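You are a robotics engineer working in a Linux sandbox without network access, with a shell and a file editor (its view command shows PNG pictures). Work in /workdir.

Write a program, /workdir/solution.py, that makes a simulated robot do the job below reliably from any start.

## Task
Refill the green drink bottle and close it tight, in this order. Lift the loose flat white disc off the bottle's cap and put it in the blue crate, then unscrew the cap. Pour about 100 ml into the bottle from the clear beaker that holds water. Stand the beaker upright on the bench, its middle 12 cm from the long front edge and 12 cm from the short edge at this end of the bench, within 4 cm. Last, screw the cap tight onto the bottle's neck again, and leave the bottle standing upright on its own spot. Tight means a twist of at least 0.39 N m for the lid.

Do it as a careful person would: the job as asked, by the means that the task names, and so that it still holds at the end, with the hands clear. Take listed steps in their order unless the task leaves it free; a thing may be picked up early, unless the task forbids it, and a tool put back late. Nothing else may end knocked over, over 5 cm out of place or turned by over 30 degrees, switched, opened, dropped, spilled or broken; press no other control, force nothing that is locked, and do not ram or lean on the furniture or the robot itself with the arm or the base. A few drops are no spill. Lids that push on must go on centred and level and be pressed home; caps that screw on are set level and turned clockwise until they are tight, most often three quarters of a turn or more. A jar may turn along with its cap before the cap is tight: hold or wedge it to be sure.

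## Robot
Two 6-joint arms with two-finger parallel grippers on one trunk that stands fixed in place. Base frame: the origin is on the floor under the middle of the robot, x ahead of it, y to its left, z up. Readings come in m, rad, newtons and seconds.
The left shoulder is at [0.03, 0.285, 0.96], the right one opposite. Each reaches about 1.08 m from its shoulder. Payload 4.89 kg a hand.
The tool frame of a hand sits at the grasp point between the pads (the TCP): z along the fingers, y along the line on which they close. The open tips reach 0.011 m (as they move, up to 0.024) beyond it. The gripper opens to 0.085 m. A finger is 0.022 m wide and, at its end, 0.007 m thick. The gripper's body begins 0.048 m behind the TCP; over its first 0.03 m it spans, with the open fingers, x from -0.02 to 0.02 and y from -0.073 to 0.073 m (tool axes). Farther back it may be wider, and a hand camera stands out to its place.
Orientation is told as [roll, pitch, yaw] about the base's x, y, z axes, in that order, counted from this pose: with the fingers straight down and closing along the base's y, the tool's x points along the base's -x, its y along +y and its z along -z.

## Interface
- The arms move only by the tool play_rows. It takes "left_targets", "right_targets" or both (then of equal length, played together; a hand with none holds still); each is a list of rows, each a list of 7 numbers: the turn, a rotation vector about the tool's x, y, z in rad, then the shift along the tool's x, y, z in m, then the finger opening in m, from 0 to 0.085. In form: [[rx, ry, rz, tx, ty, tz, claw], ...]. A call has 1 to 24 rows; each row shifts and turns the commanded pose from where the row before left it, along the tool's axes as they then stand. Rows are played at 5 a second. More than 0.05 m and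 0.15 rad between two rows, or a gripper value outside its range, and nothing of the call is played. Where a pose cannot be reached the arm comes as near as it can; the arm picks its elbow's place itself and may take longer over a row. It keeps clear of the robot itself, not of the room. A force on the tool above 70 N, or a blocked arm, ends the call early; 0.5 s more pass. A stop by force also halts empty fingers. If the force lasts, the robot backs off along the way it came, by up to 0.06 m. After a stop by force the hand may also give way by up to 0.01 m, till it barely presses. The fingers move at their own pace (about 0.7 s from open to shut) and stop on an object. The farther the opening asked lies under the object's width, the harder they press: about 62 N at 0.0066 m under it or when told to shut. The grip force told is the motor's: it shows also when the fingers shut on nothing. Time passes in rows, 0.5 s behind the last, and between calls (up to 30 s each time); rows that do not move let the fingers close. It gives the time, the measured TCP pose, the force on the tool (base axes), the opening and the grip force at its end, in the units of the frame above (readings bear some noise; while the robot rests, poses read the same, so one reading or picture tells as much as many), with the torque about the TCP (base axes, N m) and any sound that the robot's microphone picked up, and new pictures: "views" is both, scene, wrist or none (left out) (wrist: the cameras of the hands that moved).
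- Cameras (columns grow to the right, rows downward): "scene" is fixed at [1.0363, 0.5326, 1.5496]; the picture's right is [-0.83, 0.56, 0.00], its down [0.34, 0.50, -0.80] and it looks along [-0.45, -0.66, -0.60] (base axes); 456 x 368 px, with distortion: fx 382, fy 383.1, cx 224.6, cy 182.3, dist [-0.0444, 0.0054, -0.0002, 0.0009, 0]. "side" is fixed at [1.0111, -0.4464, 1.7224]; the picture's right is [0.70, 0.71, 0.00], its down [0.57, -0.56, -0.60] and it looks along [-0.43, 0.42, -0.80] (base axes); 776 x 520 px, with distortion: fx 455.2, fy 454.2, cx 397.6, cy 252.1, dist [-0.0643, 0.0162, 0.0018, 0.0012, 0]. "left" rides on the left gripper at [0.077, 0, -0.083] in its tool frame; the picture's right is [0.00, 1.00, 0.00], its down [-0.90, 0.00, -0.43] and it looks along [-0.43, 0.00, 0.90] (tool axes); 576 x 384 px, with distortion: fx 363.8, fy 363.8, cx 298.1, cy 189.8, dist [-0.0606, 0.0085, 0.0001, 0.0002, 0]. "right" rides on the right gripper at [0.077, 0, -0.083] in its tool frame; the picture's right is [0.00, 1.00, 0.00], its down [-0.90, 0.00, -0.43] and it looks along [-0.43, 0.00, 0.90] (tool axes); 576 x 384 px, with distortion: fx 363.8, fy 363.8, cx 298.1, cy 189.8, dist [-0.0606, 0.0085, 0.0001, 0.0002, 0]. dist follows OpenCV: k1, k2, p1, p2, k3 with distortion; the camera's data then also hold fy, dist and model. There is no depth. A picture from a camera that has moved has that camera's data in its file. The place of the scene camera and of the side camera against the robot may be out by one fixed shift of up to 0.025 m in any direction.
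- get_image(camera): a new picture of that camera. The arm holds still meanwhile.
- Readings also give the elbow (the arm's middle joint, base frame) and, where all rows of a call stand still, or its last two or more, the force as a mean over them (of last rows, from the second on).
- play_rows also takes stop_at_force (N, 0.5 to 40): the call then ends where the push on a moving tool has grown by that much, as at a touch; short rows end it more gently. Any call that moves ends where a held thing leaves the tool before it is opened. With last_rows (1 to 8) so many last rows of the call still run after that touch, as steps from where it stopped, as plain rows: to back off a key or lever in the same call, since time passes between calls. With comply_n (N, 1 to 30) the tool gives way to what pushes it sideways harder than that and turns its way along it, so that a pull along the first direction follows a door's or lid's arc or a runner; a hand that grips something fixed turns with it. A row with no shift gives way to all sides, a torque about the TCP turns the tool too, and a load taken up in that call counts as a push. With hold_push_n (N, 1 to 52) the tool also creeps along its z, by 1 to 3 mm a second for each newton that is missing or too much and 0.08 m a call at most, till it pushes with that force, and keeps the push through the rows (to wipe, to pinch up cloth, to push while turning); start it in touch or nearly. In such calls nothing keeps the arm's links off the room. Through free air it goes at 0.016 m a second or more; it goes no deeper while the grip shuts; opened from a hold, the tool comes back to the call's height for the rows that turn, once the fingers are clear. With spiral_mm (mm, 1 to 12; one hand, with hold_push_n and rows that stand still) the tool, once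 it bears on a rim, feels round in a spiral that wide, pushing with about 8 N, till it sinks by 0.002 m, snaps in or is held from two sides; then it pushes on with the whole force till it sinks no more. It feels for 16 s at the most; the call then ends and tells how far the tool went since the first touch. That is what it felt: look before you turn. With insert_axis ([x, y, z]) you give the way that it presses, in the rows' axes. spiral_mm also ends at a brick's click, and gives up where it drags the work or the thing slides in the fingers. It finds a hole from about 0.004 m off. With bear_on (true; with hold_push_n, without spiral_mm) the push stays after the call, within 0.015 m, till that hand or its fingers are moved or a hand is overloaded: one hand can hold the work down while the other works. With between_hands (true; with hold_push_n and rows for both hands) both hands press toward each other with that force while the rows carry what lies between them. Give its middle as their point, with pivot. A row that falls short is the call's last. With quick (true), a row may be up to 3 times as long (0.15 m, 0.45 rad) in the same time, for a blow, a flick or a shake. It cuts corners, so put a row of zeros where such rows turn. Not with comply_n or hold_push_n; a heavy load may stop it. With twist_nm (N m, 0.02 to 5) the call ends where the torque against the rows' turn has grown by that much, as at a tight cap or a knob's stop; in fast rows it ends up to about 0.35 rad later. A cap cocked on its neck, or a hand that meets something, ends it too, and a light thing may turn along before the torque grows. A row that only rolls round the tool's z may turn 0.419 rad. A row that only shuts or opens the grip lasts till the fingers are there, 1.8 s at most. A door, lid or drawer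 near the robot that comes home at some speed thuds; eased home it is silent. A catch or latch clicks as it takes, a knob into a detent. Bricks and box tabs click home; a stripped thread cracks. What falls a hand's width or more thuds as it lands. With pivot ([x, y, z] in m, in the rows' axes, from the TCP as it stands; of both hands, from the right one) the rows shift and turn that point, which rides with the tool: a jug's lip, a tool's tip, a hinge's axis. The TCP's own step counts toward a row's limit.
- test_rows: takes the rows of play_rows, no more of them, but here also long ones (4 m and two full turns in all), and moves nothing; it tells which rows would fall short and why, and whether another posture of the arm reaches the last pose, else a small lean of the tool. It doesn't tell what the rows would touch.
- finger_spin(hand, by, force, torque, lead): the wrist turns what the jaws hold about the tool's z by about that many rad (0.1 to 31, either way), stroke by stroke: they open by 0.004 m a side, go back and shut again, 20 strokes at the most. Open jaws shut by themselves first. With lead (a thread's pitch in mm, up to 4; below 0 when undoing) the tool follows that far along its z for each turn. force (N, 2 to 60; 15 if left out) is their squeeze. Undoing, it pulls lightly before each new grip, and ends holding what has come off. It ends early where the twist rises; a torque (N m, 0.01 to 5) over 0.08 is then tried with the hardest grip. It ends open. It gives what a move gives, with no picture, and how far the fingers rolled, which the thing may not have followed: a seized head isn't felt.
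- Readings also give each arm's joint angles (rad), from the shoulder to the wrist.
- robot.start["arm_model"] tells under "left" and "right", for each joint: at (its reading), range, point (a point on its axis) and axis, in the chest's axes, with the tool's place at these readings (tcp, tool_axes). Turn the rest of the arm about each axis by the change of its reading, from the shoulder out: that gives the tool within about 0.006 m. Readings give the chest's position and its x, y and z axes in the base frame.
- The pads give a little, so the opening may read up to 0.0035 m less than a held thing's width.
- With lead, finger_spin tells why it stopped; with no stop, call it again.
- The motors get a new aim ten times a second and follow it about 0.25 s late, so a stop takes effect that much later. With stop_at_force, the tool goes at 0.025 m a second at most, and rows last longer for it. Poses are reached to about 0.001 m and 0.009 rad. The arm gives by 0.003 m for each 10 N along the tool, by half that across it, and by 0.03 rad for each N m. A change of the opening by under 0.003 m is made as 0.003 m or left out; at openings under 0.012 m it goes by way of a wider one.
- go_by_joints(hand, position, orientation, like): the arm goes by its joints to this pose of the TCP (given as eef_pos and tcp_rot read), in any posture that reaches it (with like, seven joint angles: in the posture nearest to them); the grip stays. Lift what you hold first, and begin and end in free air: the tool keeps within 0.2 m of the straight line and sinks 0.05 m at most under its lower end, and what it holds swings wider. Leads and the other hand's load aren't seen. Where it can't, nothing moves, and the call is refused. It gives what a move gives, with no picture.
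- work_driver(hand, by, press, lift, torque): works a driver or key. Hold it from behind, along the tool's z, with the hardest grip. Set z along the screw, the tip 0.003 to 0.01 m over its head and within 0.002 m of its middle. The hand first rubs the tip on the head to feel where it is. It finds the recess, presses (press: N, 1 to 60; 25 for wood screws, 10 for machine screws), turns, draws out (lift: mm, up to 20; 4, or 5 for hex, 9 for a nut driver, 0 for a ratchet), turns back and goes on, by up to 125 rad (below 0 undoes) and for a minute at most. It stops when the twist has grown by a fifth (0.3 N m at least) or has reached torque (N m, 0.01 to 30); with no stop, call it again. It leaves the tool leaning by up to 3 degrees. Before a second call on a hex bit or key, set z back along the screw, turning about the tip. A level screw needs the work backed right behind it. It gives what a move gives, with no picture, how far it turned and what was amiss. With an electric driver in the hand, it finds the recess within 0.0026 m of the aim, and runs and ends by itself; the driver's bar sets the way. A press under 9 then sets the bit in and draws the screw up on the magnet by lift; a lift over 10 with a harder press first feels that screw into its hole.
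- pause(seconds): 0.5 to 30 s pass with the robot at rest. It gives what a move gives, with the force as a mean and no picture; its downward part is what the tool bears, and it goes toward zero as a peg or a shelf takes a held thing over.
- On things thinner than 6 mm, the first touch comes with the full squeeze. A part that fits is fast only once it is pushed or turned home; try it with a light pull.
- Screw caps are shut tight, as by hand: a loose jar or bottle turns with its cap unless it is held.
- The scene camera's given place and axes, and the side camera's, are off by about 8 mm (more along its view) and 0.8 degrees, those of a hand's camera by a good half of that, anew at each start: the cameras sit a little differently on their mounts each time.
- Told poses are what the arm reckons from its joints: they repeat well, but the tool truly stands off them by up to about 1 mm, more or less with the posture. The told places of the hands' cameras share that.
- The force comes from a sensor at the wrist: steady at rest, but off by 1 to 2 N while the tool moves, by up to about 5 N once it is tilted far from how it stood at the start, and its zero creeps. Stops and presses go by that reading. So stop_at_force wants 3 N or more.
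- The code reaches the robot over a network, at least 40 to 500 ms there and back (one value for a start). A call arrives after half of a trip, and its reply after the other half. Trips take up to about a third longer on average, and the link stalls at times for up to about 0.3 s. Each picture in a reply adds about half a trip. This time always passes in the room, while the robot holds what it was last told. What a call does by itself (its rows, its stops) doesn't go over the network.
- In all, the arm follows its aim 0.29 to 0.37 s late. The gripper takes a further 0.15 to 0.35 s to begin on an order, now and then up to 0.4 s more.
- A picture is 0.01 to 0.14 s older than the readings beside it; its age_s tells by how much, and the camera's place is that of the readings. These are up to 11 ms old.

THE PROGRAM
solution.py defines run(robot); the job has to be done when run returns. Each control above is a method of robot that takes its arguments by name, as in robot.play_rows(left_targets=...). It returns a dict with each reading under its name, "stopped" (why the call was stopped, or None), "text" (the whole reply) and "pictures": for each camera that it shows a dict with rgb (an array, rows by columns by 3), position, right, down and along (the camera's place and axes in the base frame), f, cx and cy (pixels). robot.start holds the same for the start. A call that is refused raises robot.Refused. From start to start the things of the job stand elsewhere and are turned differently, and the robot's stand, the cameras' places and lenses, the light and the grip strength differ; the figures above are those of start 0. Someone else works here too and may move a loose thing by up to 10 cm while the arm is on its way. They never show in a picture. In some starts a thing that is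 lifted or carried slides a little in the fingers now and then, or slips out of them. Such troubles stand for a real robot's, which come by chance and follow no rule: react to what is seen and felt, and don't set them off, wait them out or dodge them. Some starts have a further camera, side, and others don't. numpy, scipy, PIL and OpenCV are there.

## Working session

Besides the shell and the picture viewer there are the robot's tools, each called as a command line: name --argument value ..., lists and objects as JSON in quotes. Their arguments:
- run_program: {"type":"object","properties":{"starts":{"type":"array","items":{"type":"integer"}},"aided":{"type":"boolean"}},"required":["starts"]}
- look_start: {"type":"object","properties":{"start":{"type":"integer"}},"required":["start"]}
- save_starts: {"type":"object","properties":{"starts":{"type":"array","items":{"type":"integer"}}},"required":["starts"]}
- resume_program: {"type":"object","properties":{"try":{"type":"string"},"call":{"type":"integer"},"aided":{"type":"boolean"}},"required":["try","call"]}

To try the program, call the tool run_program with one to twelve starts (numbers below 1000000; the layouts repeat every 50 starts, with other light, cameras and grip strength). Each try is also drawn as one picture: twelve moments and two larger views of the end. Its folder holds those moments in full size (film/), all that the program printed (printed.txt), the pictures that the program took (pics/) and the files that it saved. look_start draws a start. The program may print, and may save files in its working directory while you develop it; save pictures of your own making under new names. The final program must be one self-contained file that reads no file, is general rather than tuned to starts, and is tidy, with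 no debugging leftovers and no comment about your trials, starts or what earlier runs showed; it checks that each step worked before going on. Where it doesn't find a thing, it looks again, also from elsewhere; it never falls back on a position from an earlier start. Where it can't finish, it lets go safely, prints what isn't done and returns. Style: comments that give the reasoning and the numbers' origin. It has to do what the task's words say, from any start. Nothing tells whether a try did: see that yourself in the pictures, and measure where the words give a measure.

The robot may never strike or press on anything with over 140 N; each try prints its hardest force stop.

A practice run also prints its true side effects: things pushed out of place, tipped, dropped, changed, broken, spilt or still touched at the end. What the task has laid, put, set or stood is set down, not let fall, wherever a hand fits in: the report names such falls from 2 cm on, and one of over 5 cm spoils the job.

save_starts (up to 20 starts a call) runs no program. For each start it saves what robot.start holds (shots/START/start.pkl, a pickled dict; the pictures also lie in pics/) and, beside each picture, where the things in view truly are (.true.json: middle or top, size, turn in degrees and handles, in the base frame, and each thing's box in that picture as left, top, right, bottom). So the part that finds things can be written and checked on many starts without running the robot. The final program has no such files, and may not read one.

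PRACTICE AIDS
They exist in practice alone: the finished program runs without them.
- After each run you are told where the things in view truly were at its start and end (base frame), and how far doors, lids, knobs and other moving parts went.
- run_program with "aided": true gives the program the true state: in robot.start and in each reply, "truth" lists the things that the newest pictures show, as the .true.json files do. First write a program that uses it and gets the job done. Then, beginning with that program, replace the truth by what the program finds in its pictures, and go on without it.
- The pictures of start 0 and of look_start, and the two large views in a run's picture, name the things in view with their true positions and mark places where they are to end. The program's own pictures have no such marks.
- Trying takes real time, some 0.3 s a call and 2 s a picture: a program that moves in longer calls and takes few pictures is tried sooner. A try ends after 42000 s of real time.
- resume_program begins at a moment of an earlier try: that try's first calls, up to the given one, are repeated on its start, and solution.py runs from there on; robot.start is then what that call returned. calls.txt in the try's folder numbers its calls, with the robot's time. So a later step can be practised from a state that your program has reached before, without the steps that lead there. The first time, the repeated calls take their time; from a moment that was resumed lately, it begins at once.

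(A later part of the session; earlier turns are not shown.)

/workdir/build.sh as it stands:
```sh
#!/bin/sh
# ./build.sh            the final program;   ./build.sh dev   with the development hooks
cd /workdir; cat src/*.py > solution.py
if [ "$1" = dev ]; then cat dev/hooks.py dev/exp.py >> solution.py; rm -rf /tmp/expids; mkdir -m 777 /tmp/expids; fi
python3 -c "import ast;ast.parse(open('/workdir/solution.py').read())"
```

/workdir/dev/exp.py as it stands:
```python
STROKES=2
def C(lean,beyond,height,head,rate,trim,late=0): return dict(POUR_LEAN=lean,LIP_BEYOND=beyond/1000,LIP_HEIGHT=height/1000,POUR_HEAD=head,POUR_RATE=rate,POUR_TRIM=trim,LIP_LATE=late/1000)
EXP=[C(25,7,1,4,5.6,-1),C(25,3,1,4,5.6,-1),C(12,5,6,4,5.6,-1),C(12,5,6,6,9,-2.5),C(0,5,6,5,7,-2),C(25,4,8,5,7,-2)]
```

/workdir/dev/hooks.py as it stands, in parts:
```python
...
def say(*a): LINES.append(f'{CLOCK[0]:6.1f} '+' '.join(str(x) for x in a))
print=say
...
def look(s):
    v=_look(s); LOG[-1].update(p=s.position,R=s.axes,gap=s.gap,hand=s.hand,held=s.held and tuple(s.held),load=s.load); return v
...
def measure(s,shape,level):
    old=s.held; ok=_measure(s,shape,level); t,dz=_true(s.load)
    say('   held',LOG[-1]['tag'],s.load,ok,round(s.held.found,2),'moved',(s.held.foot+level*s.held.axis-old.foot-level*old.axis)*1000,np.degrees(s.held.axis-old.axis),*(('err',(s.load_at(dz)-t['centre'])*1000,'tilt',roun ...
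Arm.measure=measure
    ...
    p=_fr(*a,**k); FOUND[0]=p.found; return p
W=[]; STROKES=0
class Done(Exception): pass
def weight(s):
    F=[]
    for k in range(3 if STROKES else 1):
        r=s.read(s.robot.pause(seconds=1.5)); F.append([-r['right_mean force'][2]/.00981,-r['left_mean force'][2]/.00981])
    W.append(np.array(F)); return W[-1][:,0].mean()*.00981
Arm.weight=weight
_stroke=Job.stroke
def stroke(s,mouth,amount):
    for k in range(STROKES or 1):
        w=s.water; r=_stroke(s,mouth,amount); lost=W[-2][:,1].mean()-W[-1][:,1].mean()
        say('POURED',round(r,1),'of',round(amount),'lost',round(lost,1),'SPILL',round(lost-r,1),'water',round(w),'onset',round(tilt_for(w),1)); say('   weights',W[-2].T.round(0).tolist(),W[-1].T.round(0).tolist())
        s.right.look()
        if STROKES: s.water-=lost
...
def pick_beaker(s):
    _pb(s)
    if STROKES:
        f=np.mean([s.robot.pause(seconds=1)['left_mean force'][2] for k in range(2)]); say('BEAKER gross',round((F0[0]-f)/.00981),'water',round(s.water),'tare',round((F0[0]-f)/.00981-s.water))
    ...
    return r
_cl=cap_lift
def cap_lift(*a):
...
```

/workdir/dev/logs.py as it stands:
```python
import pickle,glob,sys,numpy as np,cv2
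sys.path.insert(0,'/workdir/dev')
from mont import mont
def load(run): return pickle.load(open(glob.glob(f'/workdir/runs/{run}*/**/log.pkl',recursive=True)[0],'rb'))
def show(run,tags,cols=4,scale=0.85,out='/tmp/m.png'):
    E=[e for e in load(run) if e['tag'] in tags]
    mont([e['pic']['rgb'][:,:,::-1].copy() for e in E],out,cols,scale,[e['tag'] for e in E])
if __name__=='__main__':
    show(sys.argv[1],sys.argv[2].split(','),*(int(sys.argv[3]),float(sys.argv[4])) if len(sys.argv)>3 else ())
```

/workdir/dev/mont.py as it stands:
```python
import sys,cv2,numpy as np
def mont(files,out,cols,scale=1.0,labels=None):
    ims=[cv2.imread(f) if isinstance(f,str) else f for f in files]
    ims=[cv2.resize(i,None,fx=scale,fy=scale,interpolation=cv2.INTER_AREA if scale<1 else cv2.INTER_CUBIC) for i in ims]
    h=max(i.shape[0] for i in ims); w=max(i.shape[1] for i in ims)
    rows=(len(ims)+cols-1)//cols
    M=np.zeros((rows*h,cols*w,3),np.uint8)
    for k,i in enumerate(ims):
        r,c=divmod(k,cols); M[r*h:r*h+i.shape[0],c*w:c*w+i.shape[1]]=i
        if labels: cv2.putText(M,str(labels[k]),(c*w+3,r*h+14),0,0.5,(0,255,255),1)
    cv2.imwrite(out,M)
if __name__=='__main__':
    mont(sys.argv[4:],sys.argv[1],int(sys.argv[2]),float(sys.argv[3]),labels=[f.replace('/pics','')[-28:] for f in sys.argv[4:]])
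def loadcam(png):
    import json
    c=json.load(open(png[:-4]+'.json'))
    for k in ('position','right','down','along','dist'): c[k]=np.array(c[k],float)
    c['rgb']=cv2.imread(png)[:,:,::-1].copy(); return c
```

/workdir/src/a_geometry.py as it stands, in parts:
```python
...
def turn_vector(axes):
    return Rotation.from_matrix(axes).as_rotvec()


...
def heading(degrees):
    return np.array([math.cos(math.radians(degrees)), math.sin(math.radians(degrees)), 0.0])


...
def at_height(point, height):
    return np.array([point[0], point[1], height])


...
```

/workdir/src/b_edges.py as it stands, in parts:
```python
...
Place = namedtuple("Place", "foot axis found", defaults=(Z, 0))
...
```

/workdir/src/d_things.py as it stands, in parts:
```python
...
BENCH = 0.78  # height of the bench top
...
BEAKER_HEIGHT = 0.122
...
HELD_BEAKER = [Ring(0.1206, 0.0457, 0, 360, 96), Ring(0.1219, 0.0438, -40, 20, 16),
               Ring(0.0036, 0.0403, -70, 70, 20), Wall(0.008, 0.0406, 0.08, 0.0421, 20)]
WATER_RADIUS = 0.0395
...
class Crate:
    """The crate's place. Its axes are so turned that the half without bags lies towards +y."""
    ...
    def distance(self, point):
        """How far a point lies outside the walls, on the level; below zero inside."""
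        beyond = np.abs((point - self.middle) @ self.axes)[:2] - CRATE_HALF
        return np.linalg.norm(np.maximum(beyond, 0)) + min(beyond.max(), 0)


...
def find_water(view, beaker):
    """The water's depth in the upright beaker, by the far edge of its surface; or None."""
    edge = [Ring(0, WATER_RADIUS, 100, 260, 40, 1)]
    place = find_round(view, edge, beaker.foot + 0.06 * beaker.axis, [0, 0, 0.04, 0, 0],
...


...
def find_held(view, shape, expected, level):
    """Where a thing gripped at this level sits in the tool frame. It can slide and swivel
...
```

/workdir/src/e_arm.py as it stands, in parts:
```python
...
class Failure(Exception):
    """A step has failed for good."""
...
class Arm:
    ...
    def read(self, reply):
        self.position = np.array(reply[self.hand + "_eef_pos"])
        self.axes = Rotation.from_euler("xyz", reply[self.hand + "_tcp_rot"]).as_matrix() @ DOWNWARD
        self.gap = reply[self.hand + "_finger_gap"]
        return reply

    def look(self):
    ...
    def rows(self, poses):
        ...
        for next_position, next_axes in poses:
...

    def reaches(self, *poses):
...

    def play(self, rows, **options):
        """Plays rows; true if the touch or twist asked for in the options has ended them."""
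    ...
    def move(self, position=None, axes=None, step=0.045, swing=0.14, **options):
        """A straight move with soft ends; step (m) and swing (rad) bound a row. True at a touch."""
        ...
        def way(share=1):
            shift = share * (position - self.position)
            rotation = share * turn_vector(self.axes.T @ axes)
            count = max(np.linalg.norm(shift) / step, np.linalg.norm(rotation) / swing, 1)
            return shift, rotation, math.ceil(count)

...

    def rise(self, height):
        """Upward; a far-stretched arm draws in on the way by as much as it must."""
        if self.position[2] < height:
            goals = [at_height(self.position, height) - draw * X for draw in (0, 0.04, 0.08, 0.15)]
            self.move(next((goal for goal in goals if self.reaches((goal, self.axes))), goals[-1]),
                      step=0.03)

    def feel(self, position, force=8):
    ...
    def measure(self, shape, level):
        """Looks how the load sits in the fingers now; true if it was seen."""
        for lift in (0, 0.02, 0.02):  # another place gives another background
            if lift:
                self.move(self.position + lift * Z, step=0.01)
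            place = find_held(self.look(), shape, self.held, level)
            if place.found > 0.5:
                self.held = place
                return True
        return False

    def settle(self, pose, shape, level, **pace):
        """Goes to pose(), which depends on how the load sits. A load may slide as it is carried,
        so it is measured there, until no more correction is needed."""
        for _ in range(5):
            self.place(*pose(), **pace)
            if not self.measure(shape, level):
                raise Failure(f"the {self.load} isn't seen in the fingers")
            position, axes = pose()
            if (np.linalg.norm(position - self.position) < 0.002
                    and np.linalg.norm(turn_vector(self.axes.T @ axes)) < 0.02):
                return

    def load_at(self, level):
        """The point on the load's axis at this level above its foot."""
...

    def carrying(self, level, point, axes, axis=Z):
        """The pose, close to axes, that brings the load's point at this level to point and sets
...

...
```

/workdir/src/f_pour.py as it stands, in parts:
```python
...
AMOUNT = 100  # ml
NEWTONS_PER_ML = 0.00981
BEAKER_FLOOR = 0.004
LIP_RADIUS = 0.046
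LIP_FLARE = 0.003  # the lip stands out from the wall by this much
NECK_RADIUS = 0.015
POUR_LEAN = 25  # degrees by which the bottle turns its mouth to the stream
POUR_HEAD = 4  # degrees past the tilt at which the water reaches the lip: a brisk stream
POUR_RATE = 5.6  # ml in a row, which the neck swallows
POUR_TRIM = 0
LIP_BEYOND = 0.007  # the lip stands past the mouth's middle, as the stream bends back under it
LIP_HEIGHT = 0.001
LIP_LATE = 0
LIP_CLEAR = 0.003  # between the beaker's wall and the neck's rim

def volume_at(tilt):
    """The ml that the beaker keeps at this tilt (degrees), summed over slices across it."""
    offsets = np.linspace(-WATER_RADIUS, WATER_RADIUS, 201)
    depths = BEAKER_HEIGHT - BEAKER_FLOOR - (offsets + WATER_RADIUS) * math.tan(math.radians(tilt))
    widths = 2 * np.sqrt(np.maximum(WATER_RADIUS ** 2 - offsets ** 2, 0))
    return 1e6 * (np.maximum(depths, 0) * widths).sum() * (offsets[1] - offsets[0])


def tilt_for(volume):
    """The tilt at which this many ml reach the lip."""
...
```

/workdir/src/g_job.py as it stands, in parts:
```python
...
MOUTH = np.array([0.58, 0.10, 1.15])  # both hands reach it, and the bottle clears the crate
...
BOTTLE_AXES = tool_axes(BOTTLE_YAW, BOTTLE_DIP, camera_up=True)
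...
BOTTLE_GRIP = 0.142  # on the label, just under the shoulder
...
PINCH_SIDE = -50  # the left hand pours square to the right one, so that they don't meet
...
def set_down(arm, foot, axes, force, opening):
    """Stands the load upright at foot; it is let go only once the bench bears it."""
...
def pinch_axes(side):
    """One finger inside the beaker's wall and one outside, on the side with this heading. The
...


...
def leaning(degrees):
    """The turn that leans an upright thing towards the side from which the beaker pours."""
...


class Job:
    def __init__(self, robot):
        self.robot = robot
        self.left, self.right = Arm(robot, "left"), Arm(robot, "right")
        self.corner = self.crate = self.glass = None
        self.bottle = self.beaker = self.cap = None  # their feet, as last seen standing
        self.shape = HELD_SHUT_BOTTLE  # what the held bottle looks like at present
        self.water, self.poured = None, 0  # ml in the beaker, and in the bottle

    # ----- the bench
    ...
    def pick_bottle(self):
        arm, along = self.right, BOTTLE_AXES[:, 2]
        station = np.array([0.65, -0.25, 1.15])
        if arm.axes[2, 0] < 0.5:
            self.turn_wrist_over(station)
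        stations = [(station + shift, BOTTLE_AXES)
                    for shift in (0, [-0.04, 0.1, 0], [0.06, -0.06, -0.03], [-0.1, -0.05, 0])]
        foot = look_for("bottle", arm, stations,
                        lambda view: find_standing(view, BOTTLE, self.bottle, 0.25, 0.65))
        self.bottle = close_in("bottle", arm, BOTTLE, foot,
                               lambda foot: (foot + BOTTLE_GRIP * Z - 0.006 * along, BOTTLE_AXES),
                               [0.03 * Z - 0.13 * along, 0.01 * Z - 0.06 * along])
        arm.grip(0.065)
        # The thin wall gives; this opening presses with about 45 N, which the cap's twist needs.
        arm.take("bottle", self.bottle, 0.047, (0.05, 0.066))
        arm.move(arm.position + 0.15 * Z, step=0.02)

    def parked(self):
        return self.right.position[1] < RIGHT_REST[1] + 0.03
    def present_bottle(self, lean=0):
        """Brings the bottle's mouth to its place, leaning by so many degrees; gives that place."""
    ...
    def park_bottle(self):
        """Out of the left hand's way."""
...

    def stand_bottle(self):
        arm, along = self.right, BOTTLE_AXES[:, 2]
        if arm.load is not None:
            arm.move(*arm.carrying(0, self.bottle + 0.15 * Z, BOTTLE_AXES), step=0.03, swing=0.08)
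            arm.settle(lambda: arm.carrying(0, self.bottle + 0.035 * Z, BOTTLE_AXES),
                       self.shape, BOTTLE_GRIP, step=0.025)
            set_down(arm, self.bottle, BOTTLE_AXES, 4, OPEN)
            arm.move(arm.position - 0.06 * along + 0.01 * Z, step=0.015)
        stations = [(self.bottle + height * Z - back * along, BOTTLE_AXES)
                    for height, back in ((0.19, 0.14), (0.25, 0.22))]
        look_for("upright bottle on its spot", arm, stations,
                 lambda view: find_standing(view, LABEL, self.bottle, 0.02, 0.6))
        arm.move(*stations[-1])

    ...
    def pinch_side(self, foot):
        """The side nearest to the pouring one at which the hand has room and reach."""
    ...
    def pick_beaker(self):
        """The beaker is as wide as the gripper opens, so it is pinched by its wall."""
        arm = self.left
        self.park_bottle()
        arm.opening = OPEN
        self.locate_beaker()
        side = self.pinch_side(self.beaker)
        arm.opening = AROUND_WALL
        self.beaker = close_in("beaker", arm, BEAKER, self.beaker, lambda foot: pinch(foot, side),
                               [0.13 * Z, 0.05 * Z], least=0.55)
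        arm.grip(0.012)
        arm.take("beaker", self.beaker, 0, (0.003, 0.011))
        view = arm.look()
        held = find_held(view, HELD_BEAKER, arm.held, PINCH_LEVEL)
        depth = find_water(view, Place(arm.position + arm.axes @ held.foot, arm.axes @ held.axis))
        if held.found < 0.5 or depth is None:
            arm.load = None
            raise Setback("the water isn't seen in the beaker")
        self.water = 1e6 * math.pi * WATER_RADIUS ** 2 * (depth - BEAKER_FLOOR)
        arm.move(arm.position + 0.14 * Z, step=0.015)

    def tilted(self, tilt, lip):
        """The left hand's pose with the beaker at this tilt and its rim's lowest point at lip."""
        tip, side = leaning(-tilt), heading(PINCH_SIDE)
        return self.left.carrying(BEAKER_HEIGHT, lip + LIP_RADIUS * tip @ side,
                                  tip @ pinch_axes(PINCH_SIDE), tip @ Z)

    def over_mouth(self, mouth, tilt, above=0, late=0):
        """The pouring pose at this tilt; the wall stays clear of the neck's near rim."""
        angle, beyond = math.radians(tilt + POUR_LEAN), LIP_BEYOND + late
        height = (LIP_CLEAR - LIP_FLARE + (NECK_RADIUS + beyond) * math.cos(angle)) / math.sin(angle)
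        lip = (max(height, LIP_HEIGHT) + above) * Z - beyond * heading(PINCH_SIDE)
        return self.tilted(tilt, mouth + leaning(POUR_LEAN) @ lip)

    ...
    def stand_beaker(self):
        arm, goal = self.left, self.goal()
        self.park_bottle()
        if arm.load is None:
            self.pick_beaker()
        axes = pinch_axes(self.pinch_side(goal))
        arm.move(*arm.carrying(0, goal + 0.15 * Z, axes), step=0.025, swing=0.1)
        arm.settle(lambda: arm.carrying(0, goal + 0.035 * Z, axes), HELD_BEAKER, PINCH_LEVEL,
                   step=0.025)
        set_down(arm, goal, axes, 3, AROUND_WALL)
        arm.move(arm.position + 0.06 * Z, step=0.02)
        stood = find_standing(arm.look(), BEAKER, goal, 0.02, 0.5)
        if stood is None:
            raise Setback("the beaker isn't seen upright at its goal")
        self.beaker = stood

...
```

```bash
cd /workdir && cat > /tmp/a.py <<'E'
exec(open('/workdir/dev/v.py').read())
import json
out=[]
for s in range(50):
    T=[]
    for f in glob.glob(f'/workdir/shots/{s}/**/*.true.json',recursive=True):
        j=json.load(open(f)); T+=j['things'] if isinstance(j,dict) else j
    c=[t for t in T if t['name']=='sample crate'][0]; b=[t for t in T if t['name']=='drink bottle'][0]
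    C=Crate(*c['centre'][:2],math.radians(c['yaw']))
    out.append((round(C.distance(np.array([.6,.07,.78])),3),s,round(C.distance(np.array(b['centre']))-.032,3),b['centre'][:2]))
print([(d,s) for d,s,_,_ in sorted(out)[::-1][:20]])
print(sorted((g,s,b) for d,s,g,b in out)[:10]); print(sorted(((b,g,s) for d,s,g,b in out))[-8:])
E
python3 /tmp/a.py; grep -v "^ *[0-9.]*    " runs/023_start22/log.txt | cut -c1-200 | tail; tail -12 runs/023_start22/calls.txt | cut -c1-150
```

```text
[(np.float64(0.172), 43), (np.float64(0.164), 27), (np.float64(0.164), 9), (np.float64(0.157), 31), (np.float64(0.141), 35), (np.float64(0.123), 33), (np.float64(0.114), 41), (np.float64(0.114), 11), (np.float64(0.113), 3), (np.float64(0.111), 23), (np.float64(0.11), 5), (np.float64(0.108), 44), (np.float64(0.108), 6), (np.float64(0.107), 8), (np.float64(0.106), 48), (np.float64(0.095), 49), (np.float64(0.086), 0), (np.float64(0.081), 25), (np.float64(0.075), 36), (np.float64(0.073), 37)]
[(np.float64(0.03), 33, [0.86, -0.065]), (np.float64(0.034), 6, [0.86, -0.115]), (np.float64(0.035), 19, [0.91, -0.064]), (np.float64(0.036), 7, [0.91, -0.065]), (np.float64(0.044), 8, [0.96, -0.065]), (np.float64(0.044), 9, [0.91, -0.115]), (np.float64(0.044), 11, [0.91, -0.065]), (np.float64(0.044), 27, [0.91, -0.115]), (np.float64(0.044), 31, [0.96, -0.115]), (np.float64(0.044), 41, [0.91, -0.065])]
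[([0.96, -0.065], np.float64(0.044), 47), ([0.96, -0.065], np.float64(0.053), 37), ([0.96, -0.065], np.float64(0.067), 46), ([0.96, -0.064], np.float64(0.076), 40), ([0.96, -0.064], np.float64(0.088), 4), ([0.96, -0.015], np.float64(0.086), 20), ([0.96, -0.015], np.float64(0.143), 22), ([0.96, -0.015], np.float64(0.162), 15)]
   0.0 EXP 6 {'POUR_LEAN': 25, 'LIP_BEYOND': 0.007, 'LIP_HEIGHT': 0.001, 'POUR_HEAD': 4, 'POUR_RATE': 5.6, 'POUR_TRIM': -1, 'LIP_LATE': 0.0}
  78.3 Trying again: the right arm can't reach [ 1.  -0.   1.1].
  90.8 Stopped: the bottle is nowhere to be seen.
  90.8 Not done: unscrew the cap; pour the water; stand the beaker at its goal; screw the cap tight; stand the bottle on its spot.
64 105.0 s get_image
65 106.8 s play_rows
66 107.8 s play_rows
67 107.9 s get_image
68 109.6 s play_rows
69 110.7 s play_rows
70 113.0 s play_rows
71 114.5 s play_rows
72 116.7 s play_rows
73 118.4 s play_rows
74 118.6 s get_image
75 120.5 s play_rows
```

```bash
cd /workdir && python3 - <<'E'
import re
def sub(f,a,b):
    s=open(f).read(); assert s.count(a)==1,(f,a,s.count(a)); open(f,'w').write(s.replace(a,b))
f='src/e_arm.py'
sub(f,'''        self.gap = reply[self.hand + "_finger_gap"]
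''','''        self.gap = reply[self.hand + "_finger_gap"]
        self.roll = reply[self.hand + "_joint angles"][-1]
''')
sub(f,'''            shift = share * (position - self.position)
            rotation = share * turn_vector(self.axes.T @ axes)
''','''            rotation = turn_vector(self.axes.T @ axes)
            if abs(self.roll + rotation[2]) > math.pi:  # the wrist's stop bars the short way round
                rotation *= 1 - 2 * math.pi / np.linalg.norm(rotation)
            shift, rotation = share * (position - self.position), share * rotation
''')
sub(f,'''    def rise(self, height):
        """Upward; a far-stretched arm draws in on the way by as much as it must."""
        if self.position[2] < height:
            goals = [at_height(self.position, height) - draw * X for draw in (0, 0.04, 0.08, 0.15)]
            self.move(next((goal for goal in goals if self.reaches((goal, self.axes))), goals[-1]),
                      step=0.03)
''','''    def move_near(self, position, axes, **pace):
        """A move to a pose that may be too far; the arm then draws in by as much as it must."""
        goals = [position - draw * X for draw in (0, 0.02, 0.04, 0.08, 0.15)]
        self.move(next((goal for goal in goals if self.reaches((goal, axes))), goals[-1]), axes,
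                  **pace)

    def rise(self, height, step=0.03):
        if self.position[2] < height:
            self.move_near(at_height(self.position, height), self.axes, step=step)
''')
sub(f,'''        """Looks how the load sits in the fingers now; true if it was seen."""''','''        """Looks how the load sits in the fingers now; gives the view in which it was seen."""''')
sub(f,'''            place = find_held(self.look(), shape, self.held, level)
            if place.found > 0.5:
                self.held = place
                return True
        return False
''','''            view = self.look()
            place = find_held(view, shape, self.held, level)
            if place.found > 0.5:
                self.held = place
                return view
        raise Failure(f"the {self.load} isn't seen in the fingers")
''')
sub(f,'''            if not self.measure(shape, level):
                raise Failure(f"the {self.load} isn't seen in the fingers")
''','''            self.measure(shape, level)
''')
f='src/g_job.py'
sub(f,'''        station = np.array([0.65, -0.25, 1.15])
        if arm.axes''','''        if arm.load is not None:
            return
        station = np.array([0.65, -0.25, 1.15])
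        if arm.axes''')
sub(f,'''        arm.move(arm.position + 0.15 * Z, step=0.02)

    def parked''','''        for lift in (0.08, 0.15):
            arm.rise(BENCH + BOTTLE_GRIP + lift, step=0.02)

    def parked''')
sub(f,'''            arm.move(*arm.carrying(0, self.bottle + 0.15 * Z, BOTTLE_AXES), step=0.03, swing=0.08)
''','''            for lift in (0.15, 0.08):
                arm.move_near(*arm.carrying(0, self.bottle + lift * Z, BOTTLE_AXES),
                              step=0.03, swing=0.08)
''')
sub(f,'''        self.water, self.poured = None, 0  # ml in the beaker, and in the bottle
''','''        self.water = self.full = None  # ml in the beaker now, and at first
        self.weighed = 0  # ml that the right wrist has felt arrive in the bottle
''')
s=open(f).read()
a=s.index('        view = arm.look()\n        held = find_held(view, HELD_BEAKER'); b=s.index('    def tilted(')
s=s[:a]+'''        self.gauge()
        arm.rise(BENCH + BEAKER_HEIGHT + 0.135, step=0.015)

    def gauge(self):
        """Reads the water's level in the held, upright beaker."""
        arm = self.left
        for _ in range(4):
            view = arm.measure(HELD_BEAKER, PINCH_LEVEL)
            depth = find_water(view, Place(arm.load_at(0), arm.axes @ arm.held.axis))
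            if depth is not None:
                self.water = 1e6 * math.pi * WATER_RADIUS ** 2 * (depth - BEAKER_FLOOR)
                self.full = self.full or self.water
                return
            arm.move(arm.position + 0.03 * Z, step=0.01)  # for another background
        raise Failure("the water isn't seen in the beaker")

'''+s[b:]
a=s.index('    def over_mouth('); b=s.index('        set_down(arm, goal, axes, 3')
s=s[:a]+'''    def over_mouth(self, mouth, tilt, above=0):
        """The pouring pose at this tilt; the wall stays clear of the neck's near rim."""
        angle = math.radians(tilt + POUR_LEAN)
        height = (NECK_RADIUS + LIP_BEYOND) / math.tan(angle)
        lip = (max(height, LIP_HEIGHT) + above) * Z - LIP_BEYOND * heading(PINCH_SIDE)
        return self.tilted(tilt, mouth + leaning(POUR_LEAN) @ lip)

    def stroke(self, mouth, amount):
        """Pours about so many ml in one go."""
        arm = self.left
        first, last = tilt_for(self.water), tilt_for(self.water - amount)
        ready = first - 6
        arm.settle(lambda: self.over_mouth(mouth, ready - 3, 0.009), HELD_BEAKER, PINCH_LEVEL,
                   step=0.008, swing=0.05)
        arm.place(*self.over_mouth(mouth, ready), step=0.006, swing=0.04)
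        before = self.right.weight()
        flow = np.linspace(first + POUR_HEAD, last + POUR_LAG, 1 + round(amount / POUR_RATE))
        # A quick turn back cuts the stream; the lip stays over the mouth for the last drops.
        back = np.maximum(flow[-1] - np.array([8, 16, 22]), ready)
        arm.play(arm.rows([self.over_mouth(mouth, tilt)
                           for tilt in [(ready + flow[0]) / 2, *flow, *back]]))
        self.weighed += (self.right.weight() - before) / NEWTONS_PER_ML

    def pour_once(self, amount):
        """The beaker comes first and waits beside the mouth's place, then the bottle."""
        arm, side = self.left, heading(PINCH_SIDE)
        beside = MOUTH + 0.09 * side - 0.08 * Z
        arm.rise(BENCH + BEAKER_HEIGHT + 0.135, step=0.015)
        arm.move(*self.tilted(0, beside), step=0.025, swing=0.1)
        arm.settle(lambda: self.tilted(25, MOUTH + 0.07 * side + 0.025 * Z), HELD_BEAKER,
                   PINCH_LEVEL, step=0.02, swing=0.06)
        mouth = self.present_bottle(POUR_LEAN)
        arm.move(*self.tilted(32, mouth + 0.02 * side + 0.04 * Z), step=0.012, swing=0.05)
        self.stroke(mouth, amount)
        arm.move(*self.tilted(32, mouth + 0.02 * side + 0.045 * Z), step=0.012, swing=0.06)
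        arm.move(*self.tilted(25, mouth + 0.07 * side + 0.03 * Z), step=0.015, swing=0.06)
        self.park_bottle()
        arm.move(*self.tilted(0, beside), step=0.02, swing=0.06)

    def pour(self):
        """A small stroke would dribble, so there is another only if both measures fall short."""
        for _ in range(3):
            if self.left.load is None:
                self.pick_beaker()
            else:
                self.hold_over_goal()
                self.gauge()
            gone = self.full - self.water
            if max(gone, self.weighed) > 0.75 * AMOUNT:
                if gone > 1.3 * AMOUNT or self.weighed < 0.7 * gone:
                    print(f"Not as asked: {gone:.0f} ml have left the beaker, "
                          f"and the bottle has gained {self.weighed:.0f} g.")
                return
            self.pour_once(AMOUNT - max(gone, self.weighed))
        raise Failure("too little water has gone into the bottle")

    def hold_over_goal(self):
        """Brings the beaker upright just above its goal; gives the hand's axes for that."""
        arm, goal = self.left, self.goal()
        self.park_bottle()
        axes = pinch_axes(self.pinch_side(goal))
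        if np.linalg.norm((arm.load_at(0) - goal)[:2]) > 0.01:
            arm.move(*arm.carrying(0, goal + 0.15 * Z, axes), step=0.025, swing=0.1)
        arm.settle(lambda: arm.carrying(0, goal + 0.035 * Z, axes), HELD_BEAKER, PINCH_LEVEL,
                   step=0.025)
        return axes

    def stand_beaker(self):
        arm, goal = self.left, self.goal()
        if arm.load is None:
            self.pick_beaker()
        axes = self.hold_over_goal()
'''+s[b:]
open(f,'w').write(s)
f='src/f_pour.py'
s=open(f).read()
a=s.index('LIP_FLARE'); b=s.index('\n\ndef volume_at')
s=s[:a]+'''NECK_RADIUS = 0.015
POUR_LEAN = 0
POUR_HEAD = 8
POUR_LAG = 4
POUR_RATE = 25
LIP_BEYOND = 0.006  # the lip stands past the mouth's middle, as the stream bends back under it
LIP_HEIGHT = 0.006
'''+s[b:]
open(f,'w').write(s)
# hooks
f='dev/hooks.py'
s=open(f).read()
a=s.index('W=[]; STROKES=0'); b=s.index('_cl=cap_lift')
s=s[:a]+'''STROKES=0
class Done(Exception): pass
_stroke=Job.stroke
def stroke(s,mouth,amount):
    w=s.weighed; _stroke(s,mouth,amount); say('STROKE weighed',round(s.weighed-w),'of',round(amount),'water',round(s.water),'onset',round(tilt_for(s.water),1))
    s.right.look()
Job.stroke=stroke
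_pour=Job.pour
def pour(s):
    _pour(s); say('POURED gone',round(s.full-s.water),'weighed',round(s.weighed))
    if STROKES:
        s.left.move(s.left.position+0.15*Z); s.right.move(s.right.position+[0,0,0.01]); s.robot.get_image(camera='scene'); raise Done()
Job.pour=pour
'''+s[b:]
s=s.replace("""s.load,ok,round""","""s.load,round""")
open(f,'w').write(s)
open('dev/exp.py','w').write('''STROKES=1
def C(lean,beyond,head,n,lag): return dict(POUR_LEAN=lean,LIP_BEYOND=beyond/1000,POUR_HEAD=head,POUR_RATE=100/n,POUR_LAG=lag)
EXP=[C(*g,*p) for p in [(6,6,3),(8,4,4),(10,2,5)] for g in [(0,6),(12,7.5)]]
''')
E
./build.sh dev; grep -n "measure(" src/g_job.py
```

```text
399:        self.right.measure(self.shape, BOTTLE_GRIP)
434:            view = arm.measure(HELD_BEAKER, PINCH_LEVEL)
```

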